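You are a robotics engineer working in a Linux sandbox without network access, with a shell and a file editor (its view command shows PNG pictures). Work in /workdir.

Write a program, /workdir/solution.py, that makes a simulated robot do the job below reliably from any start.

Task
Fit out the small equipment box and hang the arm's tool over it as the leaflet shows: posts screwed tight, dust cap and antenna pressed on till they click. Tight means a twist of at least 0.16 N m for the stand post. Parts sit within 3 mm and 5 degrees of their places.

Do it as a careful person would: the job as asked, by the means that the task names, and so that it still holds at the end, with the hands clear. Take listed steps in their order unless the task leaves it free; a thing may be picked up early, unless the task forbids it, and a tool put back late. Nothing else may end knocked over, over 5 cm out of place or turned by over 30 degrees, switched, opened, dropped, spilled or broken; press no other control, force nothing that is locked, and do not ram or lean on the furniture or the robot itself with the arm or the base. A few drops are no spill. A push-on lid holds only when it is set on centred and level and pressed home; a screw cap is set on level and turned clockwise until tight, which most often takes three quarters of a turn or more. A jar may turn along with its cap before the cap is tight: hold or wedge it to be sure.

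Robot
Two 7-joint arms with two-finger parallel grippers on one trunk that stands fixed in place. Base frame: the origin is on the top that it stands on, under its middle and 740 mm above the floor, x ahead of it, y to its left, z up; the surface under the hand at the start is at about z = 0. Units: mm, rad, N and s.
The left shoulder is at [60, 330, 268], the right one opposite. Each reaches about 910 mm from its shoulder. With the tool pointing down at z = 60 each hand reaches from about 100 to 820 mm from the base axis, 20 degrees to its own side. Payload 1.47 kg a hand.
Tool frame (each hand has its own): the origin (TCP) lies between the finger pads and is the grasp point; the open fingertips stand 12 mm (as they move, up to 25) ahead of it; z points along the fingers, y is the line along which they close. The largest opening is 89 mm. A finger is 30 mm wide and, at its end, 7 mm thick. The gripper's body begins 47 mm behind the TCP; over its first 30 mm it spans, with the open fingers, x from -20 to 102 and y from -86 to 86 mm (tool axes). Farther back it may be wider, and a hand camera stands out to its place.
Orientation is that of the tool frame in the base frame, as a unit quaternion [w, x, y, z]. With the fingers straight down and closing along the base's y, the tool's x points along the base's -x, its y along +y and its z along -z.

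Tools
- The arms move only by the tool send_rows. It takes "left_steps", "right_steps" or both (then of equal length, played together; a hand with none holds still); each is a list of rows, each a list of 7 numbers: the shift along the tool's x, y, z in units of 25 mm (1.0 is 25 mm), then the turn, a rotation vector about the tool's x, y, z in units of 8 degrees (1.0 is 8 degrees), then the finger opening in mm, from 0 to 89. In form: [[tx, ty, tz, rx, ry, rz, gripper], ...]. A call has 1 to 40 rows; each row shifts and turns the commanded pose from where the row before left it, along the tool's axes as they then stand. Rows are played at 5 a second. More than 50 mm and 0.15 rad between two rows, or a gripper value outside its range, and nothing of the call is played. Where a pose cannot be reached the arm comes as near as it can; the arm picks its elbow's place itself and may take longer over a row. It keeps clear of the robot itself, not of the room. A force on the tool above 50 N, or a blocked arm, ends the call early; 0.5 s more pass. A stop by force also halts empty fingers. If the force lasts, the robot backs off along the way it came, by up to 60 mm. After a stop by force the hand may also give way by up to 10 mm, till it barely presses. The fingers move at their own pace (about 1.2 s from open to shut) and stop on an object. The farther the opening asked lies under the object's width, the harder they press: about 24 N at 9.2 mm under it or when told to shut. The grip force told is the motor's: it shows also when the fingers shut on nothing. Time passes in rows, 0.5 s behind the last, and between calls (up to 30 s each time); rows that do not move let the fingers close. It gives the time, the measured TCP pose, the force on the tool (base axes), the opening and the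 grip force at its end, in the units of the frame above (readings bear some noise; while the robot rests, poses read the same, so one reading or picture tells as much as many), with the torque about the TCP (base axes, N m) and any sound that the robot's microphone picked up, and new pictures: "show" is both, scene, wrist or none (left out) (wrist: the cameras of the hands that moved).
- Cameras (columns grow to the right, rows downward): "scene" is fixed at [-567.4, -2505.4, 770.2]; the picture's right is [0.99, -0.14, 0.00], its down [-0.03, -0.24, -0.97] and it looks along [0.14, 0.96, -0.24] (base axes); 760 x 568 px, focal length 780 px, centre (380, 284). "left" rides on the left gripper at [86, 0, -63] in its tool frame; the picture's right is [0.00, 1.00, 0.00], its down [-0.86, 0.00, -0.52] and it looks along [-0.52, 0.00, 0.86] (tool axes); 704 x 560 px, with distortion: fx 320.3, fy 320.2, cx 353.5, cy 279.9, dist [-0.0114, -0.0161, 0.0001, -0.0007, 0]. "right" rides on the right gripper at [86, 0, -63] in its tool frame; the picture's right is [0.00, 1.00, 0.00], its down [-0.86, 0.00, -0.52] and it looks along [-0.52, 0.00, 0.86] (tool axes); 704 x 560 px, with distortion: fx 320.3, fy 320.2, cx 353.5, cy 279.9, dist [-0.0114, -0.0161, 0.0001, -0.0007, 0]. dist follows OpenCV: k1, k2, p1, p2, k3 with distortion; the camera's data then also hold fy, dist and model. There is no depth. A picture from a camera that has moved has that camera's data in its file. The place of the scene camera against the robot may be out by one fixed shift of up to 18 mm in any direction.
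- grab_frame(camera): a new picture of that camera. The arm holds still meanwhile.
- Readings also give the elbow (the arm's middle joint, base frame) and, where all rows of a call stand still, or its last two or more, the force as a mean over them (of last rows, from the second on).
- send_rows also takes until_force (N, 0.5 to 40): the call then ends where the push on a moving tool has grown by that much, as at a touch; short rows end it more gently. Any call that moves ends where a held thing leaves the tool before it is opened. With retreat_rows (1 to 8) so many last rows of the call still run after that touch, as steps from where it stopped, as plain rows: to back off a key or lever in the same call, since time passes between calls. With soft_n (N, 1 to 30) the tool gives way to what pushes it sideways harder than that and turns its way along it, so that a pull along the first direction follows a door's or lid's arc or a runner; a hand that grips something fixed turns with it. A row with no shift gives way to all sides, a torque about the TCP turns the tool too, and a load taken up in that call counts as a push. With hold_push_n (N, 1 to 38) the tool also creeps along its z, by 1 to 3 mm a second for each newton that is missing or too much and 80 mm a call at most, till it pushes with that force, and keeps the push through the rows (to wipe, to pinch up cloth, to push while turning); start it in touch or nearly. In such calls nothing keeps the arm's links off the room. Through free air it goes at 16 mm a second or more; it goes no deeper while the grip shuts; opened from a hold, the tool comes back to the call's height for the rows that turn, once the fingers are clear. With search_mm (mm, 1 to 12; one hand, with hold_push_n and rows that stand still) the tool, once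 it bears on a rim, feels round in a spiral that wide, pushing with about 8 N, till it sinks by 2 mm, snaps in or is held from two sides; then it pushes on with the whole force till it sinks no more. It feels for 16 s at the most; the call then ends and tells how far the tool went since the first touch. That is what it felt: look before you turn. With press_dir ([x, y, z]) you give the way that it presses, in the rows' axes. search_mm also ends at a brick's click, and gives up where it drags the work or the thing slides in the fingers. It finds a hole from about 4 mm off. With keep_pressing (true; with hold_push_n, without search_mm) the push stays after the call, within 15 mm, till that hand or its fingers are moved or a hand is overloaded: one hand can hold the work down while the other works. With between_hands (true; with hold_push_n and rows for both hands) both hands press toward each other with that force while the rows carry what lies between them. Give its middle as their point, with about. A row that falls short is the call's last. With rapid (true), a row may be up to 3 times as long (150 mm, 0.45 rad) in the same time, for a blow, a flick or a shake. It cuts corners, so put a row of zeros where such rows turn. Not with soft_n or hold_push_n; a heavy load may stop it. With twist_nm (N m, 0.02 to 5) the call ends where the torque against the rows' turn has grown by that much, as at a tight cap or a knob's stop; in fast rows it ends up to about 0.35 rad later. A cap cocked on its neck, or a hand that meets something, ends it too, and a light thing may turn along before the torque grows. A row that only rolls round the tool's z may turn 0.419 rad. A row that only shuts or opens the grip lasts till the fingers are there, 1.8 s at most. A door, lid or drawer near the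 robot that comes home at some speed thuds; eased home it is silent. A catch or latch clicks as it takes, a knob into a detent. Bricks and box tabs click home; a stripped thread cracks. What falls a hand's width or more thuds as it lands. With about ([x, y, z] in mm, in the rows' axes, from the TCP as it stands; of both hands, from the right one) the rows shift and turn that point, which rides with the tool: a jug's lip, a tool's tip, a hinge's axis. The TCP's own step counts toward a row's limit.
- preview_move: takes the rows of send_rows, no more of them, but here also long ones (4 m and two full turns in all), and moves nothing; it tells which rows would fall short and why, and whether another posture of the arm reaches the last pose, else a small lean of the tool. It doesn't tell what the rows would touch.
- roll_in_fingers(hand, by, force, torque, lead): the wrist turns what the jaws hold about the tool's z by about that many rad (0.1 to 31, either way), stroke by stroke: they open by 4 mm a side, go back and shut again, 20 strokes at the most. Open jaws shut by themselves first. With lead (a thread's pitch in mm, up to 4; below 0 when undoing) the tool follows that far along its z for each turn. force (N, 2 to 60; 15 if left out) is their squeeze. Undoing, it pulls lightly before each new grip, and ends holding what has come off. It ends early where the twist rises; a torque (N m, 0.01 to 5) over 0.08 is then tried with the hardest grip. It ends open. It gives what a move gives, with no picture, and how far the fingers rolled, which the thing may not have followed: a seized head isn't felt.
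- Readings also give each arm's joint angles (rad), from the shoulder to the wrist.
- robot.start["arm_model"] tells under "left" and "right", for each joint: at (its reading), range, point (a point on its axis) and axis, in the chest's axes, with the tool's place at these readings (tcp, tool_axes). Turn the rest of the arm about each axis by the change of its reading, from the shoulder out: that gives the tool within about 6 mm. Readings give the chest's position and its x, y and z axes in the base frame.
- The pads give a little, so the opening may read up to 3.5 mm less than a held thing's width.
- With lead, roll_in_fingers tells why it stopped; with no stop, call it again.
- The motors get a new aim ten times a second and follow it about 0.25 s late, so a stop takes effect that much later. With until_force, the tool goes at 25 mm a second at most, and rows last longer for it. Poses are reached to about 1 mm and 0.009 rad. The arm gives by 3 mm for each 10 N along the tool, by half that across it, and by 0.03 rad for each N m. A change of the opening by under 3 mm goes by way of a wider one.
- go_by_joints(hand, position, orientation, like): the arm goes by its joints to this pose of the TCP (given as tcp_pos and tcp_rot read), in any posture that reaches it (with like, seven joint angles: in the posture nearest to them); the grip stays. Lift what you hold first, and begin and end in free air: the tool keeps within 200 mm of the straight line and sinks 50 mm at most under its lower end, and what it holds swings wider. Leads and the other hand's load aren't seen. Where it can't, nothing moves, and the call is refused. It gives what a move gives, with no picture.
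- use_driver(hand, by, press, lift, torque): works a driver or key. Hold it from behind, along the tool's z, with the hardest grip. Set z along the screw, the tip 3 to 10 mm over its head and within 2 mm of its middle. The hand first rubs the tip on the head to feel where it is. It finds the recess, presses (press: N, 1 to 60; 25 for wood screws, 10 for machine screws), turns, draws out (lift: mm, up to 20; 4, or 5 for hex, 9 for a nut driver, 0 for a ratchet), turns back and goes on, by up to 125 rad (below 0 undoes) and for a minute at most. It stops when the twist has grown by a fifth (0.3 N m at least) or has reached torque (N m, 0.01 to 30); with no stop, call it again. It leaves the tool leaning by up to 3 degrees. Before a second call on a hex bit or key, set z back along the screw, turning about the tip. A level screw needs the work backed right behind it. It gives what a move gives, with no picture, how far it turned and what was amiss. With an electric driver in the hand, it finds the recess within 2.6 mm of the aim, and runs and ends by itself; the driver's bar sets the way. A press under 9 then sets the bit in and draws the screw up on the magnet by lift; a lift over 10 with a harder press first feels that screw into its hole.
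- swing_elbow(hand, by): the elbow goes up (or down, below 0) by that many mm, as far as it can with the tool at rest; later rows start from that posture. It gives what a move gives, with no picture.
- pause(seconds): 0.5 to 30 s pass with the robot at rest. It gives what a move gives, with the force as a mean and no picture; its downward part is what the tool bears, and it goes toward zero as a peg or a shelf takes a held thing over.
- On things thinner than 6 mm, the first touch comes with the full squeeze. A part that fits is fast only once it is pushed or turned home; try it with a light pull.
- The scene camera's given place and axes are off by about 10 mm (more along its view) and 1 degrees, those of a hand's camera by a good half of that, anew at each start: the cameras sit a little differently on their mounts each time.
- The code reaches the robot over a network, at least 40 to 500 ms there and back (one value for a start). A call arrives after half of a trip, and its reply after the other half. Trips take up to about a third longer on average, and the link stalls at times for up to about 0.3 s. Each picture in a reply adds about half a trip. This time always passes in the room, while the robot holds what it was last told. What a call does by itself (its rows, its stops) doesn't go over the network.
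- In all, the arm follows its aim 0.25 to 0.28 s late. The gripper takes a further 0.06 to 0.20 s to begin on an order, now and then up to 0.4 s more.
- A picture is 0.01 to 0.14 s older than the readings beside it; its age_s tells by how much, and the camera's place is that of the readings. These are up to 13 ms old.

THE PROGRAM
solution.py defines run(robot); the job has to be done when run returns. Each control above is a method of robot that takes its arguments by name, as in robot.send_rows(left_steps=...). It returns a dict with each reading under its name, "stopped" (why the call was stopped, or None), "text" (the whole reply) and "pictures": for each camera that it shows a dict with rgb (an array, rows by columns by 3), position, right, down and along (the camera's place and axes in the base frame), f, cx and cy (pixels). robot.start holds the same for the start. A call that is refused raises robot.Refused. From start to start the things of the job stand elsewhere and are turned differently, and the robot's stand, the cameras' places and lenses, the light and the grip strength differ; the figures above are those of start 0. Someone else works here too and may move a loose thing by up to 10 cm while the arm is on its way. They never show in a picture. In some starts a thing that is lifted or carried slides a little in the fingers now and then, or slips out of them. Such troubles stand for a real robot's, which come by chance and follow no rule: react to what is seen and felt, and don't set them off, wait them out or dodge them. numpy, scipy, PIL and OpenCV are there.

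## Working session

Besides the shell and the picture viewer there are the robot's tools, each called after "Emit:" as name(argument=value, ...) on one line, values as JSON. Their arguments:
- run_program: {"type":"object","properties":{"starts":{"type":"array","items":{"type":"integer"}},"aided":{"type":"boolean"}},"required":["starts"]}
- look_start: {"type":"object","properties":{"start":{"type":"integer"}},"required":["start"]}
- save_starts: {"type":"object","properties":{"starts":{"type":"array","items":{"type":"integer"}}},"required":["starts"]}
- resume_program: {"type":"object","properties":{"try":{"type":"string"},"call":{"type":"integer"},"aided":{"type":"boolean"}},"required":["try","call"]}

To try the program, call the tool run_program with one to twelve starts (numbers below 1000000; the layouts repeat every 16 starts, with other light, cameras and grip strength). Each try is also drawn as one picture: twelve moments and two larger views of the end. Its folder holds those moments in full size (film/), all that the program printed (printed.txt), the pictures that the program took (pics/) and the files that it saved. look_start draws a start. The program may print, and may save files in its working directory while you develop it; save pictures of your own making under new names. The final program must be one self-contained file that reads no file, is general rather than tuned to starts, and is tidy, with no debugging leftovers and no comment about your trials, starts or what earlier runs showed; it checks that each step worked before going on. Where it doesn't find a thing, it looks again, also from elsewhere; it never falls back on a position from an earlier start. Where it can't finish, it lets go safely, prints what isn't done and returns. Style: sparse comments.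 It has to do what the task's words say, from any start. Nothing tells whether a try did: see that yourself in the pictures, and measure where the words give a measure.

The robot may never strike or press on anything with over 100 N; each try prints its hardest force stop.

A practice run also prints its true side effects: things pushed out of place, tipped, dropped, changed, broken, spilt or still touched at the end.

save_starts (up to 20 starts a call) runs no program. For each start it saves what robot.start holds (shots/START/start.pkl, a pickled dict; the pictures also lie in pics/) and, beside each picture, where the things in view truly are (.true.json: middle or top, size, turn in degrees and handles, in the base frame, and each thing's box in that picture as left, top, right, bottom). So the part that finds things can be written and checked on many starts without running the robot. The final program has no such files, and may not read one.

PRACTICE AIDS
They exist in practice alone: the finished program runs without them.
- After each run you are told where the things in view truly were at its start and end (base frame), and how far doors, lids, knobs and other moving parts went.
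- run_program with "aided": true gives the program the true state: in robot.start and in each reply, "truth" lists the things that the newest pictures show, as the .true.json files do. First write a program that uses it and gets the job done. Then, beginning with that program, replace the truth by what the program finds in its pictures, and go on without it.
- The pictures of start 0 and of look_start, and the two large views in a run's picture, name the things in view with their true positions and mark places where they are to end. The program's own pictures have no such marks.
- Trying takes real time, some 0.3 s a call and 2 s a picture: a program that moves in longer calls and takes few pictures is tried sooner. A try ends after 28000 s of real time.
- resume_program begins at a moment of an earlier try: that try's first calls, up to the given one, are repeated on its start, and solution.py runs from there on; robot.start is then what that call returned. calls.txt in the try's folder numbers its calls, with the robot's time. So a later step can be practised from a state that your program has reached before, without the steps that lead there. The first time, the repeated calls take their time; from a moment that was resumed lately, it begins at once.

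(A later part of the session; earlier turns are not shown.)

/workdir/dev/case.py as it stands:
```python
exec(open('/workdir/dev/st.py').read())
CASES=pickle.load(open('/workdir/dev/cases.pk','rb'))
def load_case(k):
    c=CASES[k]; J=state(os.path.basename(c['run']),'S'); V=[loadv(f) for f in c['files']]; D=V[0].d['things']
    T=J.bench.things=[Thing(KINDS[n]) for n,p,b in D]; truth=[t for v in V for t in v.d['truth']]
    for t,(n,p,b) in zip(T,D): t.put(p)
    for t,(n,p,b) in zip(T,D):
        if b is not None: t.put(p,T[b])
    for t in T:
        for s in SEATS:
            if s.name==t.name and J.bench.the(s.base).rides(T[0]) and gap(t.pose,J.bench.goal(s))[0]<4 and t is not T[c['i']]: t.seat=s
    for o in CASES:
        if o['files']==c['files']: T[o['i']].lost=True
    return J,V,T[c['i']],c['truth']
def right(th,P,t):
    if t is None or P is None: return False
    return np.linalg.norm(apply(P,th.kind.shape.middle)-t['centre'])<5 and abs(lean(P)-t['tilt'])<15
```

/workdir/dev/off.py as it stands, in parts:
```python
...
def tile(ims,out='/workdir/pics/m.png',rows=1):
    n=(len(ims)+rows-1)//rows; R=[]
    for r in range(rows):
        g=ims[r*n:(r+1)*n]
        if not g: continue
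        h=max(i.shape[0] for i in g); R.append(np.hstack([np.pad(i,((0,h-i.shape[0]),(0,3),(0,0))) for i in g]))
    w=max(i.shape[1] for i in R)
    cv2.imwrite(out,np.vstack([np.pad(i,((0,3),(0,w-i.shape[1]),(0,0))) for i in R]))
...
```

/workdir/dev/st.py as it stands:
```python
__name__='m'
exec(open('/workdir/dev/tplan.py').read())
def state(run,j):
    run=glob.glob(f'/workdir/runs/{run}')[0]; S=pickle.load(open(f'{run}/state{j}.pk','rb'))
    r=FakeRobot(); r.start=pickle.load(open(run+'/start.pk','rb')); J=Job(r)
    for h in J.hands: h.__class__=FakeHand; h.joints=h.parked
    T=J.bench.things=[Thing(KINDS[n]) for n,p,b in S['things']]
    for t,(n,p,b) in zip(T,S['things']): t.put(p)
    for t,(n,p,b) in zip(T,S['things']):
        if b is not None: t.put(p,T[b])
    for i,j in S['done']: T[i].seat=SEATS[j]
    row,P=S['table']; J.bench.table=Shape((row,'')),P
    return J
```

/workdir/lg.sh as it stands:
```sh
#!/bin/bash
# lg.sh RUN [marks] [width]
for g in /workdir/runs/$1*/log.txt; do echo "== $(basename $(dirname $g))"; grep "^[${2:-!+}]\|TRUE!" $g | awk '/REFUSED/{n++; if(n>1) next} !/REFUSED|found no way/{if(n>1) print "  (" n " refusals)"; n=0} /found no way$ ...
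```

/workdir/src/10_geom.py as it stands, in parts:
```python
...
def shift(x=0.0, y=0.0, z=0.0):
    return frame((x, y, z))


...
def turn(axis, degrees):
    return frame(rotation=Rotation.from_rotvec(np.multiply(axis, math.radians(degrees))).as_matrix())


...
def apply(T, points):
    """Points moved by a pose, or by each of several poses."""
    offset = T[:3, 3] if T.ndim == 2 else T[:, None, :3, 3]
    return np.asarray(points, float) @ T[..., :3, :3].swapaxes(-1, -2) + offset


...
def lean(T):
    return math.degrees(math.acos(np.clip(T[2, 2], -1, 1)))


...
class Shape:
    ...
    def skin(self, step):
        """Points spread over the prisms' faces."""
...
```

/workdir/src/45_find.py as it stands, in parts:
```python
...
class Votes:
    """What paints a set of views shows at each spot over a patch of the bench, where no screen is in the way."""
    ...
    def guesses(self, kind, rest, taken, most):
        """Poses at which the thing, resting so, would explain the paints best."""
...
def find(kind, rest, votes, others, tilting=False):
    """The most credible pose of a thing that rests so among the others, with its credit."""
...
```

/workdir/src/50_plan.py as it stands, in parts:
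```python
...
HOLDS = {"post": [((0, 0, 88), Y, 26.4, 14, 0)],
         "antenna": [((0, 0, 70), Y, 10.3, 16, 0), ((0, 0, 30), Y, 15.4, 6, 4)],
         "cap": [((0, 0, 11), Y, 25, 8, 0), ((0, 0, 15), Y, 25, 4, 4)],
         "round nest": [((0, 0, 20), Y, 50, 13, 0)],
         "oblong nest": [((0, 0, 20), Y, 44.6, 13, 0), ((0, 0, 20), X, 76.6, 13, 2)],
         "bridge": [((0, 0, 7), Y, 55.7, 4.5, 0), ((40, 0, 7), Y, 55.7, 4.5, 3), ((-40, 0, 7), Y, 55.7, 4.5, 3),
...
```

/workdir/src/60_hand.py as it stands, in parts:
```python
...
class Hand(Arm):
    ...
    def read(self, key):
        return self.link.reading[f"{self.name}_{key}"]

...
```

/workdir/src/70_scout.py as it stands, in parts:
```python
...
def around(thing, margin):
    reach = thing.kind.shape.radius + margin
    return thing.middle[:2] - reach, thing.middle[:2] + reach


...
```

```bash
cd /workdir && cat src/10_geom.py | sed -n 75,223p; sed -n 1,200p src/40_vision.py
```

```text
def nudged(T, twist, pivot):
    """T shifted by twist[:3] and turned by twist[3:] (degrees) about a point."""
    R = Rotation.from_rotvec(np.radians(twist[3:])).as_matrix()
    return frame(pivot + twist[:3] + R @ (T[:3, 3] - pivot), R @ T[:3, :3])


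# ---------------------------------------------------------------- shapes

def block(hx, hy, z0, z1, x=0.0, y=0.0, r=0.0, edges="tbs"):
    """An upright prism; edges names what a camera can trust of it: top rim, bottom rim, sides, a fine seam."""
    return (x, y, z0, z1, hx, hy, r), edges


def rod(r, z0, z1, x=0.0, y=0.0, edges="tbs"):
    return block(r, r, z0, z1, x, y, r, edges)


def ring(r, z, x=0.0, y=0.0, edges="t"):
    return rod(r, z, z, x, y, edges)


def outline(row, step):
    """Points and tangents round a prism's cross-section."""
    x, y, _, _, hx, hy, r = row
    points, tangents = [], []
    for k, (sx, sy) in enumerate(((1, 1), (-1, 1), (-1, -1), (1, -1))):
        corner = np.array([x + sx * (hx - r), y + sy * (hy - r)])
        n = max(4, round(r * 1.57 / step)) if r else 0
        for a in (k + (np.arange(n) + 0.5) / max(n, 1)) * math.pi / 2:
            points.append(corner + r * np.array([math.cos(a), math.sin(a)]))
            tangents.append([-math.sin(a), math.cos(a)])
        out = np.array([-math.sin(k * math.pi / 2), math.cos(k * math.pi / 2)])
        along = np.array([-out[1], out[0]])
        length = 2 * ((hy if k % 2 else hx) - r)
        n = round(length / step)
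        for s in (np.arange(n) + 0.5) / max(n, 1) * length:
            points.append(corner + r * out + s * along)
            tangents.append(along)
    return np.array(points), np.array(tangents)


class Shape:
    """A union of upright prisms, used both to match pictures and to keep clear of things."""

    def __init__(self, *solids, step=2.5):
        self.solids, self.step = solids, step
        rows = np.array([row for row, _ in solids], float)
        self.rows = rows[rows[:, 3] > rows[:, 2]]
        x, y, z0, z1, hx, hy, _ = self.rows.T
        low = np.array([(x - hx).min(), (y - hy).min(), z0.min()])
        high = np.array([(x + hx).max(), (y + hy).max(), z1.max()])
        self.middle, self.half = (low + high) / 2, (high - low) / 2
        self.radius = np.linalg.norm(self.half)

    @lru_cache(None)
    def rims(self, near):
        """Points and tangents of the level edges; fine seams show only from near."""
        points, tangents = [np.zeros((0, 3))], [np.zeros((0, 3))]
        for row, edges in self.solids:
            for z, key in ((row[2], "b"), (row[3], "t"), (row[3], "f"))[:2 + near]:
                if key in edges:
                    p, t = outline(row, self.step)
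                    points.append(np.c_[p, np.full(len(p), z)])
                    tangents.append(np.c_[t, np.zeros(len(t))])
        return np.vstack(points), np.vstack(tangents)

    @cached_property
    def core(self):
        """Points spread through the shape's inside."""
        cloud = self.middle + np.random.default_rng(0).uniform(-1, 1, (5000, 3)) * self.half
        return cloud[self.distance(cloud) < 0][:500]

    @lru_cache(None)
    def skin(self, step):
        """Points spread over the prisms' faces."""
        points = []
        for x, y, z0, z1, hx, hy, r in self.rows:
            half = np.array([hx, hy, (z1 - z0) / 2])
            axes = [np.linspace(-1, 1, 1 + math.ceil(2 * h / step)) for h in half]
            grid = np.stack(np.meshgrid(*axes), -1).reshape(-1, 3)
            p = grid[np.abs(grid).max(1) == 1] * half
            core = np.clip(p[:, :2], r - half[:2], half[:2] - r)
            out = p[:, :2] - core
            p[:, :2] = core + unit(out) * np.minimum(r, np.linalg.norm(out, axis=1, keepdims=True))
            points.append(p + (x, y, (z0 + z1) / 2))
        return np.vstack(points)

    def distance(self, points):
        x, y, z0, z1, hx, hy, r = self.rows.T
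        dx = np.abs(points[..., 0, None] - x) - hx + r
        dy = np.abs(points[..., 1, None] - y) - hy + r
        side = np.hypot(np.maximum(dx, 0), np.maximum(dy, 0)) + np.minimum(np.maximum(dx, dy), 0) - r
        dz = np.abs(points[..., 2, None] - (z0 + z1) / 2) - (z1 - z0) / 2
        outside = np.hypot(np.maximum(side, 0), np.maximum(dz, 0))
        return (outside + np.minimum(np.maximum(side, dz), 0)).min(-1)

    def hides(self, points, eye, grow):
        """Which points the shape, grown by so much, hides from the eye."""
        ray = eye - points
        ray = np.where(np.abs(ray) < 1e-6, 1e-6, ray)
        hidden = np.zeros(len(points), bool)
        for x, y, z0, z1, hx, hy, r in self.rows:
            o = points - (x, y, (z0 + z1) / 2)
            trim = 0 if r == hx else 0.3 * r
            half = np.maximum(np.array([hx - trim, hy - trim, (z1 - z0) / 2]) + grow, 0)
            a, b = (-half - o) / ray, (half - o) / ray
            enter, leave = np.minimum(a, b).max(1), np.maximum(a, b).min(1)
            if r == hx:
                aa = (ray[:, :2] ** 2).sum(1)
                mid = -(o[:, :2] * ray[:, :2]).sum(1) / aa
                span = mid ** 2 - ((o[:, :2] ** 2).sum(1) - (r + grow) ** 2) / aa
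                span = np.where(span > 0, np.sqrt(np.abs(span)), -1)
                enter, leave = np.maximum(enter, mid - span), np.minimum(leave, mid + span)
            hidden |= np.maximum(enter, 0) < np.minimum(leave, 1)
        return hidden

    def edges(self, eye):
        """Edge points seen from the eye, with their tangents."""
        points, tangents = ([part] for part in self.rims(bool(np.linalg.norm(eye - self.middle) < 220)))
        for (x, y, z0, z1, hx, hy, r), edges in self.solids:
            if "s" not in edges:
                continue
            n = max(1, round((z1 - z0) / self.step))
            zs = z0 + (np.arange(n) + 0.5) / n * (z1 - z0)
            for sx, sy in itertools.product((1, -1), repeat=2):
                corner = np.array([x + sx * (hx - r), y + sy * (hy - r)])
                to_eye = eye[:2] - corner
                spread = math.acos(min(1.0, r / max(np.linalg.norm(to_eye), 1e-6)))
                angles = math.atan2(to_eye[1], to_eye[0]) + np.array([spread, -spread] if r else [0])
                for out in np.c_[np.cos(angles), np.sin(angles)]:
                    if not r or (spread and out[0] * sx >= 0 and out[1] * sy >= 0):
                        points.append(np.c_[np.tile(corner + r * out, (n, 1)), zs])
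                        tangents.append(np.tile(Z, (n, 1)))
        points, tangents = np.vstack(points), np.vstack(tangents)
        seen = ~self.hides(points, eye, -0.25)
        return points[seen], tangents[seen]


def clearance(points, solids, most):
    """Each point's distance from the nearest of the placed shapes, up to most."""
    flat = points.reshape(-1, 3)
    room, low, high = np.full(len(flat), float(most)), flat.min(0), flat.max(0)
    for shape, T in solids:
        middle = apply(T, shape.middle)
        if np.linalg.norm(middle - np.clip(middle, low, high)) < shape.radius + most:
            local = apply(inverse(T), flat)
            near = (np.abs(local - shape.middle) < shape.half + most).all(1)
            room[near] = np.minimum(room[near], shape.distance(local[near]))
    return room.reshape(points.shape[:-1])


# ---------------------------------------------------------------- pictures

def sample(image, uv):
    """The image at these points, given in rows."""
    return cv2.remap(image, uv.astype(np.float32), None, cv2.INTER_LINEAR)


class Camera:
    """A hand's camera: where on the hand it is told to be, how its true place differs, how the table looks to it."""

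    def __init__(self):
        self.places, self.fix, self.wood, self.blind = [], np.eye(4), np.zeros(3, np.float32), False

    @property
    def mount(self):
        return frame(np.median(self.places, 0), MOUNT[:3, :3])


class View:
    """A picture, with the robot's own parts that stood in its way."""

    def __init__(self, picture, camera, robot_parts):
        self.camera, self.robot_parts = camera, robot_parts
        axes = np.column_stack([picture[k] for k in ("right", "down", "along")])
        self.told = frame(picture["position"], Rotation.from_matrix(axes).as_matrix())
        self.focal = np.array([picture["f"], picture.get("fy", picture["f"])])
        self.centre = np.array([picture["cx"], picture["cy"]]) - 0.5
        self.dist = np.array(picture.get("dist", np.zeros(5)), float)
        self.rgb = np.ascontiguousarray(picture["rgb"], np.uint8)
        self.size = np.array(self.rgb.shape[1::-1])

    @property
    def pose(self):
        return self.told @ self.camera.fix

    @property
    def hand_pose(self):
        return self.told @ inverse(self.camera.mount)

    @property
    def eye(self):
        return self.pose[:3, 3]

    def project(self, points):
        """Pixels of base-frame points, and which of them are in the picture."""
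        pose = self.pose
        c = (points - pose[:3, 3]) @ pose[:3, :3]
        depth = np.maximum(c[..., 2], 1e-3)
        x, y = c[..., 0] / depth, c[..., 1] / depth
        r = np.minimum(x * x + y * y, 3.0)
        k1, k2, p1, p2, k3 = self.dist
        scale = 1 + r * (k1 + r * (k2 + r * k3))
        uv = np.stack([x * scale + 2 * p1 * x * y + p2 * (r + 2 * x * x),
                       y * scale + 2 * p2 * x * y + p1 * (r + 2 * y * y)], -1) * self.focal + self.centre
        return uv, (r < 3) & (depth > 45) & (uv > 3).all(-1) & (uv < self.size - 4).all(-1)

    def rays(self, uv):
        """Unit rays through pixels, in the camera's own axes."""
        flat = cv2.undistortPoints(((uv - self.centre) / self.focal)[:, None], np.eye(3), self.dist)
        return unit(np.c_[flat[:, 0], np.ones(len(uv))])

    def blank_share(self):
        """How much of the picture is washed out or black."""
        return ((self.rgb.min(2) > 245) | (self.rgb.max(2) < 12)).mean()

    @cached_property
    def lab(self):
        lab = cv2.cvtColor(self.rgb.astype(np.float32) / 255, cv2.COLOR_RGB2LAB)
        return cv2.GaussianBlur(lab * np.float32([2.55, 2.5, 2.5]), (0, 0), 0.7)

    @cached_property
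    def grain(self):
        """Edge direction as a doubled angle, scaled from 0 (no edge) to 1; sharp and blurred."""
        gx, gy = (cv2.Sobel(self.lab, -1, i, 1 - i, scale=1 / 8) for i in (1, 0))
        doubled = np.dstack([(gx * gx - gy * gy).sum(2), 2 * (gx * gy).sum(2)])
        strength = (gx * gx + gy * gy).sum(2)
        sharp = doubled / (strength + cv2.dilate(strength, np.ones((3, 3))) + 40)[..., None] * 2
        return sharp, cv2.GaussianBlur(sharp, (0, 0), 2)

    def tints(self):
        """Red and blue against green, and brightness, as logarithms."""
        r, g, b = np.log(cv2.GaussianBlur(self.rgb, (0, 0), 0.8).astype(np.float32) + 8).transpose(2, 0, 1)
        return np.dstack([r - g, b - g, g])

    @cached_property
    def paints(self):
        """Each pixel's paint; UNSEEN where the robot itself is in the way."""
        red, blue, light = (self.tints() - self.camera.wood).transpose(2, 0, 1)
        paints = np.select(
            [red < -0.5, red > 0.5, (blue < -0.5) & (red < 0.2), (red > 0.08) & (red + blue > 0.21),
             red > 0.14, light < -1.05, light < -0.3, blue < 0.1],
            [BLUE, RED, YELLOW, SALMON, ORANGE, DARK, GREY, WOOD], LIGHT).astype(np.uint8)
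        w, h = self.size // 8
        uv = np.stack(np.meshgrid(np.arange(w), np.arange(h)), -1).reshape(-1, 2) * 8 + 3.5
        own = hidden(apply(self.pose, self.rays(uv) * 250), self.eye, self.robot_parts, 3)
        own = cv2.resize(own.reshape(h, w).astype(np.uint8), paints.shape[::-1], interpolation=cv2.INTER_NEAREST)
        paints[own > 0] = UNSEEN
        return paints


def hidden(points, eye, blockers, grow):
    """Which points lie behind one of the placed shapes."""
    out = np.zeros(len(points), bool)
    if not len(points):
        return out
    rays = points - eye
    for shape, T in blockers:
        middle = apply(T, shape.middle) - eye
        along = np.clip(rays @ middle / (rays * rays).sum(1), 0, 1)
        near = np.linalg.norm(middle - rays * along[:, None], axis=1) < shape.radius + grow
        if near.any():
            back = inverse(T)
            out[near] |= shape.hides(apply(back, points[near]), apply(back, eye), grow)
    return out


def screened(points, eye, blockers):
    """Which points lie behind or at the very edge of placed shapes, not counting those that they rest on."""
    return hidden(points + 4 * unit(eye - points), eye, blockers, 1.0)


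class Group:
    """Placed shapes that are matched to pictures as one."""

    def __init__(self, parts):
        self.parts, self.middle = parts, parts[0][0].middle

    def edges(self, eye):
        found = []
        for i, (shape, T) in enumerate(self.parts):
            points, tangents = shape.edges(apply(inverse(T), eye))
            points = apply(T, points)
            seen = ~screened(points, eye, self.parts[:i] + self.parts[i + 1:])
            found.append(np.c_[points, tangents @ T[:3, :3].T][seen])
        return np.hsplit(np.vstack(found), 2)


def balance(camera, views):
    """Learns the table's colour as this camera shows it."""
    table = np.mgrid[0:600:15, -500:500:15, 0:1].reshape(3, -1).T.astype(float)
    tints = []
    for view in views:
        uv, shown = view.project(table)
        tints.append(sample(view.tints(), uv[shown][None])[0])
    tints = np.vstack(tints)
    warmth = tints[:, 0] - tints[:, 1]
    camera.wood = np.median(tints[warmth > np.percentile(warmth, 80) - 0.15], 0)


def calibrate(views):
    """Finds how each camera really sits, from features that the pictures share."""
    cameras = list({id(v.camera): v.camera for v in views}.values())
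    sift, matcher = cv2.SIFT_create(2500, contrastThreshold=0.008), cv2.BFMatcher()
    features = []
    for view in views:
        keys, notes = sift.detectAndCompute(cv2.cvtColor(view.rgb, cv2.COLOR_RGB2GRAY), None)
        rays = view.rays(np.array([k.pt for k in keys]) - 0.25)
        free = ~hidden(apply(view.told, rays * 300), view.eye, view.robot_parts, 14)
        notes = np.sqrt(notes / notes.sum(1, keepdims=True))
        features.append((rays[free], notes[free]))
    pairs, rays = [], []
    for i, j in itertools.combinations(range(len(views)), 2):
        if np.linalg.norm(views[i].eye - views[j].eye) < 450:
            for best, second in matcher.knnMatch(features[i][1], features[j][1], k=2):
                if best.distance < 0.8 * second.distance:
                    pairs.append((i, j))
                    rays.append((features[i][0][best.queryIdx], features[j][0][best.trainIdx]))
    pairs, rays = np.array(pairs), np.array(rays)
    told = np.array([v.told for v in views])
    owner = [cameras.index(v.camera) for v in views]

    def fixes(x):
        return np.array([nudged(np.eye(4), twist, np.zeros(3)) for twist in x.reshape(-1, 6)])

    def meet(x, use):
        poses = (told @ fixes(x)[owner])[pairs[use]]
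        a, b = np.einsum("nkij,nkj->kni", poses[..., :3, :3], rays[use])
        between, normal = poses[:, 1, :3, 3] - poses[:, 0, :3, 3], np.cross(a, b)
        sine = np.maximum(np.linalg.norm(normal, axis=1), 1e-6)
        s, t = ((np.cross(between, d) * normal).sum(1) / sine ** 2 for d in (b, a))
        pixel = np.hypot(s, t) / views[0].focal[0] + 1e-6
        height = (poses[:, 0, 2, 3] + a[:, 2] * s + poses[:, 1, 2, 3] + b[:, 2] * t) / 2
        sane = (np.minimum(s, t) > 100) & (np.maximum(s, t) < 800) & (sine > 0.12)
        return (between * normal).sum(1) / sine / pixel, height * sine / pixel, sane

    def residuals(x, use, table):
        miss, height, _ = meet(x, use)
        return np.r_[miss, height[table[use]], x / np.tile([60, 60, 60, 6, 6, 6], len(cameras))]

    x = np.zeros(6 * len(cameras))
    for limit in (16, 6, 2.5, 1.2, 1.0):
        miss, height, sane = meet(x, slice(None))
        use, table = sane & (np.abs(miss) < limit), np.abs(height) < (limit if limit < 3 else 0)
        x = least_squares(residuals, x, args=(use, table), loss="cauchy", f_scale=limit / 4).x
    for camera, fix in zip(cameras, fixes(x)):
        camera.fix = fix
```

```bash
cd /workdir && export OMP_NUM_THREADS=1 OPENBLAS_NUM_THREADS=1; sed -n 200,290p src/40_vision.py; cp dev/cases.pk dev/cases_old.pk; python3 dev/cases.py | awk '{printf "%s %s %s %s %s | ", $1,$2,$4,$5,$NF} END {print ""}' | sed 's/_start/s/g; s/\[[^ ]* //g' | fold -w 2000
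```

```text
class Sight:
    """The edge points of a placed shape that one view shows, and how a small move shifts them."""

    def __init__(self, shape, T, view, blockers, moves, most):
        eye = view.eye
        points, tangents = shape.edges(apply(inverse(T), eye))
        points, tangents = apply(T, points), tangents @ T[:3, :3].T
        uv, shown = view.project(points)
        shown[shown] = ~(hidden(points[shown], eye, view.robot_parts, 2.5) | screened(points[shown], eye, blockers))
        lengths = np.linalg.norm(np.cross(tangents, unit(points - eye)), axis=1)
        total = lengths @ shown
        keep = np.searchsorted(np.cumsum(lengths * shown), np.linspace(0.4, total - 0.4, min(most, int(total))))
        self.view, self.share = view, total / max(lengths.sum(), 1)
        points, self.uv = points[keep], uv[keep]
        along = unit(view.project(points + 0.1 * tangents[keep])[0] - self.uv)
        self.normal = along[:, ::-1] * (1, -1)
        arms = points - apply(T, shape.middle)
        flow = moves[:, None, :3] + np.cross(np.radians(moves[:, None, 3:]), arms)
        self.flow = (view.project(points + 0.01 * flow)[0] - self.uv) / 0.01

    def support(self, steps, blurred, weights=1):
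        """Mean edge support after each of these steps along the moves."""
        nx, ny = self.normal.T
        grain = sample(self.view.grain[blurred], self.uv + np.tensordot(steps, self.flow, 1))
        return (grain[..., 0] @ (weights * (nx * nx - ny * ny)) + grain[..., 1] @ (weights * 2 * nx * ny)) / len(nx)

    def offsets(self, reach):
        """For each point the distance to the likeliest edge across it, in pixels, and its weight."""
        s = np.arange(-reach - 0.5, reach + 0.6, 0.25)
        uv = (self.uv[:, None] + self.normal[:, None] * s[:, None]).astype(np.float32)
        profile = cv2.remap(self.view.lab, uv, None, cv2.INTER_CUBIC)
        slope, s = np.linalg.norm(profile[:, 4:] - profile[:, :-4], axis=2), s[2:-2]
        before, here, after = slope[:, :-2], slope[:, 1:-1], slope[:, 2:]
        peaks = here * ((here >= before) & (here > after))
        i, j = np.arange(len(uv)), (peaks * np.exp(-(s[1:-1] / reach) ** 2)).argmax(1)
        bend = np.minimum(before - 2 * here + after, -1e-6)[i, j]
        offset = s[1:-1][j] + np.clip(0.125 * (before - after)[i, j] / bend, -0.25, 0.25)
        return offset, peaks[i, j] ** 2 / (peaks[i, j] ** 2 + 80)


def sights(shape, T, views, blockers, moves, most):
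    found = (Sight(shape, T, view, blockers, moves, most) for view in views)
    return [s for s in found if len(s.uv) >= 6]


def match(shape, T, views, blockers, facing=None):
    """How well the edges, or those facing one way, bear a pose out (0 to 1), and how many views' worth there are."""
    total = shown = 0
    for sight in sights(shape, T, views, blockers, np.eye(6)[:3], 400):
        weights = 1 if facing is None else (unit(np.tensordot(facing, sight.flow, 1)) * sight.normal).sum(1) ** 2
        total += sight.support(np.zeros((1, 3)), False, weights)[0] * sight.share
        shown += np.mean(weights) * sight.share
    return total / max(shown, 1e-6), shown


def seek(shape, T, views, blockers, moves, rounds=(1, 0.4)):
    """The best pose within about one of each of the moves (rows of shifts and turns)."""
    random = np.random.default_rng(0)
    for scale in rounds:
        seen = sights(shape, T, views, blockers, moves, 90)
        if not seen:
            break
        best = np.zeros(len(moves))
        for spread, blurred in ((scale, True), (scale / 3, True), (scale / 6, False)):
            steps = best + spread * random.uniform(-1, 1, (50 * len(moves), len(moves)))
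            steps[0] = best
            best = steps[sum(s.support(steps, blurred) * s.share for s in seen).argmax()]
        T = nudged(T, best @ moves, apply(T, shape.middle))
    return T


def polish(shape, T, views, blockers, moves, reaches=(3, 2, 1.5)):
    """The pose fitted to the edges, with the moves' sizes as a weak prior."""
    moved = np.zeros(len(moves))
    for reach in reaches:
        seen = sights(shape, T, views, blockers, moves, 400)
        if not seen:
            break
        slopes = np.vstack([(s.flow * s.normal).sum(2).T for s in seen])
        offset, trust = np.hstack([s.offsets(reach) for s in seen])
        step = np.zeros(len(moves))
        for width in np.geomspace(reach, reach / 4, 4):
            w = trust / (1 + ((offset - slopes @ step) / width) ** 2) ** 2 / 4
            step = np.linalg.solve(slopes.T @ (slopes * w[:, None]) + np.eye(len(moves)),
                                   slopes.T @ (w * offset) - moved)
        T, moved = nudged(T, step @ moves, apply(T, shape.middle)), moved + step
    return T
0 028s42 pin 180) | 1 028s45 tool 180) | 2 030s64 post 105) | 3 030s64 post 0) | 4 030s64 oblong nest 0) | 5 030s64 cap 180) | 6 030s64 bridge 0) | 7 030s64 tool 82) | 8 030s64 tool 16) | 9 030s64 cap None | 10 030s64 pin 90) | 11 030s66 post 0) | 12 030s66 post 0) | 13 030s66 oblong nest 0) | 14 030s66 bridge 0) | 15 030s67 post 36) | 16 030s67 post 36) | 17 030s67 post 36) | 18 030s67 oblong nest 0) | 19 030s67 post 36) | 20 030s67 antenna 0) | 21 030s67 post 36) | 22 030s67 cap 180) | 23 030s68 post 90) | 24 030s68 post 90) | 25 030s68 post 90) | 26 030s68 round nest 140) | 27 030s68 post None | 28 030s68 oblong nest 0) | 29 030s68 pin 90) | 30 030s68 post None | 31 030s68 antenna 93) | 32 030s68 post None | 33 030s68 cap 90)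 | 34 030s68 post 90) | 35 030s69 post 90) | 36 030s69 post 90) | 37 030s69 post 90) | 38 030s69 post None | 39 030s71 post 0) | 40 030s71 oblong nest 0) | 41 030s71 oblong nest 139) | 42 030s71 antenna 93) | 43 030s71 pin 90) | 44 030s71 antenna 93) | 45 030s71 cap 180) | 46 030s71 pin 90) | 47 030s72 post 90) | 48 030s72 round nest 0) | 49 030s72 round nest None | 50 030s72 round nest None | 51 030s72 cap 0) | 52 030s72 round nest None | 53 030s72 pin None | 54 030s72 round nest 90) | 55 030s72 pin 90) | 56 030s74 pin 90) | 57 030s74 post 90) | 58 030s74 post 90) | 59 030s74 post 90) | 60 030s74 post 90) | 61 030s74 post 90) | 62 030s74 post 90) | 63 030s74 post 90) | 64 030s74 round nest 0) | 65 030s74 post 90) | 66 030s74 post 90) | 67 030s74 antenna 0) | 68 030s74 cap None | 69 030s74 post 90) | 70 030s74 antenna 0) | 71 030s74 cap 180) | 72 030s75 pin 90) | 73 030s75 post 60) | 74 030s75 post 60) | 75 030s75 post None | 76 030s75 round nest 0) | 77 030s75 post None | 78 030s75 oblong nest 0) | 79 030s75 pin None | 80 030s75 post None | 81 030s75 antenna 0) | 82 030s75 pin None | 83 030s77 post 90) | 84 030s77 post 90) | 85 030s77 post 90) | 86 030s77 round nest 0) | 87 030s77 antenna 0) | 88 030s77 cap 0) | 89 030s77 bridge 0) | 90 030s
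77 tool 82) | 91 030s77 tool 82) | 92 030s77 tool 82) | 93 030s77 pin None | 94 030s79 pin 90) | 95 030s79 post None | 96 030s79 pin None | 97 030s79 post None | 98 030s79 post None | 99 030s79 antenna 0) | 100 030s79 post None | 101 030s79 cap 0) | 102 032s37 tool 0) | 103 032s42 oblong nest 0) | 104 032s45 tool 67) | 105 032s45 tool 67) | 106 032s45 tool 67) | 107 032s45 tool None | 108 032s45 tool None | 109 032s45 tool 67) | 110 032s71 oblong nest 0) | 111 032s71 oblong nest 0) | 
```

```bash
cd /workdir && for s in 37 42 65 66 68 72 74 75 77 79; do ./lg.sh 032_start$s '!' 130 12; done; grep -l "left the tool" runs/02*/log.txt runs/032*/log.txt | xargs grep -H "left the tool" | cut -c1-110; ls runs | grep -E "^02[0-9]|^032" | wc -l
```

```text
== 032_start37
! 020r refit pin 0.64 by (-2.9 -0.6 0)/(0 0 0.3) true(-0.1 -0.4 0) tilt90
! 028r inhand2 0.69 (was 0.47) (-0.2 0.3 2.4)/-0.6 true(-0.5 0 -0.3)
! 052l inhand2 0.56 (was 0.36) (1.7 0 -2.1)/5.0 true(-0.9 0.3 -0.5)
! TROUBLE Trouble the tool slipped out of the fingers
! locate tool [0.78] (395.5 109.9 92.2) y-89 l0 bridge true(0.2 -0.7 0.6) y91 0s
== 032_start42
! 033r inhand2 0.56 (was 0.11) (0.3 0 2.5)/0.0 true(0.6 -0.1 -0.4)
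! #186 send r t481 (561 -459.9 83.2) F(-1.2 -0.5 0.5) w0.6  stopped in row 4 (right hand): the held thing left the tool; the comma
! TROUBLE Trouble the oblong nest slipped out of the fingers
! locate oblong nest [0.03, 0.65] (582.9 -456.7 0) y55 l0  true(-0.9 -0.3 0) y55 5s
! 068l inhand2 0.39 (was 0.01) (0.4 0.7 4.2)/0.0 true(-0.5 0.1 -0.9) y-90 tilt1
! #386 send l t816 (406.6 73.8 211.3) F(-8.7 -4 7.9) w15.4 {'hold_push_n': 10, 'search_mm': 4} the left tool went since the first 
! 091r confirm box True by (-0.4 3.3 0) TRUE!(-0.1 -3.3 0) y-90
. 092r confirm box True by (0 0 0) TRUE!(-0.1 -3.2 0) y-90
! #419 send r t878 (398.9 -56.4 212) F(-5.1 9 9.2) w15.5 {'hold_push_n': 10, 'search_mm': 4} the right tool went since the first t
! 094l confirm box True by (0.5 -4 0) true(-0.6 0.8 0) y-90
== 032_start65
- 014l refit pin 0.56 by (-0.6 -0.6 0)/(0 0 -1.4) TRUE!(1.6 2.5 0) tilt90
! 016l refit pin 0.57 by (0.4 -2.1 0)/(0 0 1.2) true(0.6 2.1 0) tilt90
! 019l inhand 0.75 (was 0.00) (-1.9 0.2 -0.5)/0.0 TRUE!(1.8 2.4 -0.5)
- 021l seated post True 0.71 (0.1 -1.3 0) TRUE!(1.2 2.4 0.5)
! #129 send r t402 (349.4 -341.3 185.4) F(0.5 0.3 -0.4) w0.2  stopped in row 4 (right hand): the held thing left the tool; the com
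! TROUBLE Trouble the post slipped out of the fingers
! locate post [0.6, 0.05, 0.33, 0.1, 0.6, 0.55, 0.55, 0.04] (347.3 -340.5 26) y-101 l0 peg block true(0.7 0.5 0.5) 29s
! 030l inhand 0.74 (was 0.05) (-0.7 -0.5 -2.7)/0.0 TRUE!(0.4 -0.2 -2.3) tilt1
- 032l seated post True 0.69 (0.4 -1.3 0) TRUE!(0.8 2.5 0.5)
! 033l refit round nest 0.63 by (74.9 -55.2 0) TRUE!(0.3 2.8 0)
! TROUBLE Changed the round nest lies differently
- 034l refit round nest 0.57 by (-0.3 -0.9 0) TRUE!(0.6 3.6 0)
== 032_start66
! 027l refit round nest 0.77 by (44.4 -17.3 0) TRUE!(3.8 -1.2 0)
! TROUBLE Changed the round nest lies differently
! 028l refit round nest 0.68 by (14.4 -6.1 0) true(0.4 0.9 0)
! TROUBLE Changed the round nest lies differently
! 053r inhand2 0.64 (was 0.45) (-0.4 0.1 0)/5.9 true(0.5 1.5 0.2)
! 073r confirm box True by (-0.7 1.5 0) true(0.9 -0.7 0) y-90
! 078l confirm box True by (0.8 -1.7 0) true(0.1 1 0) y-90
! #342 send l t747 (406 123.2 211.9) F(-4.5 1.1 9.3) w16.0 {'hold_push_n': 10, 'search_mm': 4} the left tool went since the first 
== 032_start68
! 065r confirm box True by (-0.6 2.6 0)/(0 0 -0.4) true(0.6 -1.6 0) y-90
! #276 send r t621 (398.4 44.3 212.9) F(-4 7.5 7.3) w15.8 {'hold_push_n': 10, 'search_mm': 4} the right tool went since the first 
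! 070l confirm box True by (-0.2 -2.5 0)/(0 0 0.9) true(0.8 0.9 0) y-90
== 032_start72
! 051r inhand2 0.66 (was 0.47) (-0.6 0.1 0.3)/5.6 true(-0.5 1 -0.2)
! 085l confirm box True by (-1.4 -1 0) true(0.7 0.9 0) y-90
== 032_start74
! 020r refit pin 0.67 by (2.8 0.6 0)/(0 0 -0.3) true(0.2 -0.6 0) tilt90
! 078r refit pin 0.64 by (-3.5 0.6 0)/(0 0 0.5) true(0.5 0.4 0) tilt90
! 086r confirm box True by (1.6 0.6 0) true(-1.2 -0.9 0) y-90
! 087r inhand2 0.56 (was 0.49) (0.9 -0.3 -0.1)/1.6 true(0.6 0.1 0.2)
! #402 send r t950 (395.4 -51.1 210.6) F(-5.7 -2.2 9) w15.8 {'hold_push_n': 10, 'search_mm': 4} the right tool went since the firs
! 091l confirm box True by (-1.6 -0.6 0) true(0.4 -0.3 0) y-90
== 032_start75
. 076r confirm box True by (-0.7 0.6 0) TRUE!(0.7 -2.3 0) y-90
. 077r confirm box True by (0 0 0) TRUE!(0.7 -2.3 0) y-90
! 079r confirm box True by (-0.2 -1.8 0) true(0.9 -0.5 0) y-90
== 032_start77
! 040l inhand2 0.67 (was 0.09) (-1 0.4 8.4)/8.2 true(0.9 -0.9 -0.1) y-90 tilt8
! #171 send l t476 (340 -310.3 68.3) F(-0.3 -0.4 -1.1) w44.6  left hand out of reach, approached as far as the arm can: row 5 (row
! #173 send l t478 (338.9 -310.5 77.3) F(-0.8 0 -0.5) w53.5  left hand out of reach, approached as far as the arm can: row 1 (row 
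! 043l refit oblong nest 0.55 by (-11.3 -7.1 0)/(0 0 -5.5) true(0.3 1.1 0) y-95
! 058l inhand2 0.55 (was 0.05) (0.5 0.6 -2.4)/5.4 true(-0.3 1.2 -0.2)
! 087r confirm box True by (1.2 -0.9 0) true(-0.8 1.5 0) y-135
! 088r confirm box True by (-1.1 1.2 0) true(0.3 0.2 0) y-135
== 032_start79
! 020r refit pin 0.66 by (-0.6 -4.3 0)/(0 0 1.2) true(0.6 0.3 0) tilt90
! #94 send l t197 (399.7 142.7 170) F(0.5 -0.5 0.6) w25.8 {'hold_push_n': 10, 'search_mm': 4} the left tool went since the first t
! 043l confirm box True by (-0.9 -1.5 0) true(0.3 1 0) y-90
! #250 send l t628 (394.7 -5.5 194) F(0.4 0.9 -2) w74.4 {'hold_push_n': 10, 'search_mm': 4} the left tool went since the first tou
! #304 send r t743 (397.8 -4.6 212.2) F(-4.5 -0.8 10.8) w15.5 {'hold_push_n': 10, 'search_mm': 4} the right tool went since the fi
! 074l confirm tool True by (0.5 -3.4 0) true(0.5 0.9 -0.7) y-90
! #339 send l t807 (405.3 119.5 211.8) F(0.5 0.2 1.3) w15.8 {'hold_push_n': 10, 'search_mm': 4} the left tool went since the first
runs/027_start33/log.txt:! #116 go_b r t378 (154.9 -166.1 214.5) F(0 0.3 -0.8) w0.0  stopped (right hand): the
runs/027_start44/log.txt:! #241 send r t550 (168.2 90.2 165.8) F(0.1 0.3 0.8) w0.0  stopped in row 4 (right ha
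runs/027_start44/log.txt:! #266 go_b r t602 (230.2 84.6 322) F(-1 -0.2 0.2) w0.0  heard: thud stopped (right h
runs/028_start37/log.txt:! #204 go_b l t483 (523.9 439.2 263.3) F(0.6 -0.8 3.4) w8.8  stopped (left hand): the
runs/028_start42/log.txt:! #189 go_b r t487 (346 -325.8 231) F(-0.5 0 -1) w0.0  stopped (right hand): the held
runs/028_start42/log.txt:! #339 go_b r t712 (200.2 -9 247.5) F(-0.5 0.2 -0.4) w0.0  heard: thud stopped (right
runs/028_start42/log.txt:! #340 send r t712 (200.2 -9 247.6) F(-0.1 0.8 0.3) w0.0  stopped in row 1 (right han
runs/028_start45/log.txt:! #264 send l t594 (475.3 444.7 165.4) F(0 0.4 -0.8) w5.7  stopped in row 3 (left han
runs/028_start45/log.txt:! #283 send l t632 (370.1 546.9 93.6) F(-0.7 -0.6 -0.4) w0.0  stopped in row 4 (left 
runs/028_start47/log.txt:! #74 send l t173 (419.9 -316.7 127.7) F(0.2 0.3 0.3) w0.0  stopped in row 1 (left ha
runs/028_start47/log.txt:! #246 go_b l t588 (394.7 275.1 200.4) F(-0.5 -1.1 -0.9) w0.0  stopped (left hand): t
runs/032_start42/log.txt:! #186 send r t481 (561 -459.9 83.2) F(-1.2 -0.5 0.5) w0.6  stopped in row 4 (right h
runs/032_start45/log.txt:! #302 go_b l t704 (428.7 80.1 361.3) F(-0.3 0.9 0.4) w0.2  heard: thud stopped (left
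runs/032_start65/log.txt:! #129 send r t402 (349.4 -341.3 185.4) F(0.5 0.3 -0.4) w0.2  stopped in row 4 (right
runs/032_start71/log.txt:! #141 go_b r t390 (293.2 -196.6 212.4) F(0.1 0.1 -0.3) w4.3  heard: thud stopped (ri
46
```

```bash
cd /workdir && export OMP_NUM_THREADS=1 OPENBLAS_NUM_THREADS=1; cat > /tmp/a.py <<'E'
exec(open('/workdir/dev/case.py').read())
for k in (104,105):
    J,V,th,t=load_case(k); print(t['centre'],t['tilt'])
    others=J.scout.others(th); kind=th.kind
    votes=Votes(V,around(th,200),[(o.kind.shape,o.pose) for o in J.bench.things if o.name not in HOLDS]+J.bench.fixed)
    for tilt in (60,85):
      for roll in (0,45,90,135):
        R=turn(X,tilt)@turn(Z,roll); R=shift(z=-apply(R,kind.shape.skin(4))[:,2].min())@R
        t0=time.process_time()
        G=votes.guesses(kind,R,others,10)
        rank=[i for i,(v,T) in enumerate(G) if np.linalg.norm(apply(T,kind.shape.middle)-t['centre'])<25]
        s,P=find(kind,R,votes,others,True)
        print(k,tilt,roll,len(G),rank,[round(g[0],2) for g in G[:3]],round(s,2),P is not None and (apply(P,kind.shape.middle).round(),round(lean(P))),round(time.process_time()-t0,1))
E
python3 /tmp/a.py
```

```text
[598.0, 207.0, 39.0] 67
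104 60 0 10 [1, 4, 7] [0.78, 0.74, 0.74] 0.03 (array([598., 225.,  31.]), 64) 3.1
104 60 45 10 [7] [0.8, 0.75, 0.75] 0.03 (array([597., 212.,  61.]), 62) 2.0
104 60 90 10 [6, 9] [0.81, 0.79, 0.78] 0.03 (array([240., -26.,  50.]), 60) 2.0
104 60 135 10 [1, 7] [0.77, 0.76, 0.76] 0.57 (array([598., 207.,  39.]), 68) 1.9
104 85 0 10 [0, 1, 3, 5] [0.82, 0.77, 0.77] 0.12 (array([599., 208.,  39.]), 68) 2.3
104 85 45 10 [] [0.8, 0.79, 0.77] 0.04 (array([232., -23.,  59.]), 79) 2.1
104 85 90 10 [] [0.78, 0.78, 0.75] 0.03 (array([208., -46.,  77.]), 86) 2.3
104 85 135 10 [6] [0.78, 0.75, 0.74] 0.56 (array([597., 207.,  39.]), 67) 2.1
[598.0, 207.0, 39.0] 67
105 60 0 10 [] [0.8, 0.8, 0.79] 0.03 (array([748., 619.,  44.]), 62) 2.2
105 60 45 10 [] [0.8, 0.8, 0.78] -0.09 (array([753., 620.,  41.]), 60) 2.0
105 60 90 10 [] [0.81, 0.78, 0.78] 0.16 (array([673., 380.,  62.]), 70) 2.3
105 60 135 10 [] [0.81, 0.78, 0.78] 0.07 (array([667., 382.,  47.]), 62) 1.9
105 85 0 10 [] [0.89, 0.85, 0.84] 0.13 (array([601., 225.,  39.]), 104) 2.5
105 85 45 10 [7] [0.84, 0.83, 0.81] 0.07 (array([598., 207.,  38.]), 70) 2.4
105 85 90 10 [6] [0.78, 0.78, 0.77] -0.17 (array([596., 236.,  46.]), 98) 1.9
105 85 135 10 [4] [0.78, 0.77, 0.76] 0.48 (array([598., 211.,  42.]), 72) 1.5
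```

```bash
cd /workdir && grep -n "SHOVE" -A9 runs/032_start71/log.txt | head -12 | cut -c1-220; cat > /tmp/a.py <<'E'
exec(open('/workdir/dev/off.py').read())
F=sorted(glob.glob('/workdir/runs/032_start71/v*.png'))
ims=[cv2.resize(cv2.imread(f),None,fx=.7,fy=.7) for f in (F[-10],F[-8],F[-7],F[-5],F[-3],F[-1])]
tile(ims,rows=2)
E
python3 /tmp/a.py
```

```text
170:+ SHOVE oblong nest left (268.6 -257 39.3) y-113 l180 by (11.5 27.7 0)
171-. #156 send l t439 (390.1 520.7 399.7) F(0 -1.3 0.1) w0.0 
172-. #157 go_b r t444 (390.2 -519.9 400) F(-0.1 0 0.1) w0.1 
173-. #158 go_b l t446 (553.1 146 287.1) F(0.3 0.4 -0.1) w0.0 
174-. #159 go_b l t448 (268.5 -257.1 119.8) F(-0.6 -0.4 0.5) w0.0 
175-. #160 send l t450 (268.2 -257.6 64.2) F(0.4 -0.9 0.1) w0.0 
176-. #161 send l t452 (268.1 -256.4 38.1) F(-0.1 1.5 -0.7) w0.0 
177-- #162 send l t454 (278.5 -233 41.4) F(0.4 -1.5 0) w0.0  TOUCH
178-. #163 send l t455 (277.5 -235.8 40.4) F(-0.2 0 0.3) w0.0 
179-. #164 send l t459 (277.4 -236.1 119.2) F(-0.5 0.2 0.1) w0.0 
--
189:+ SHOVE oblong nest None
```

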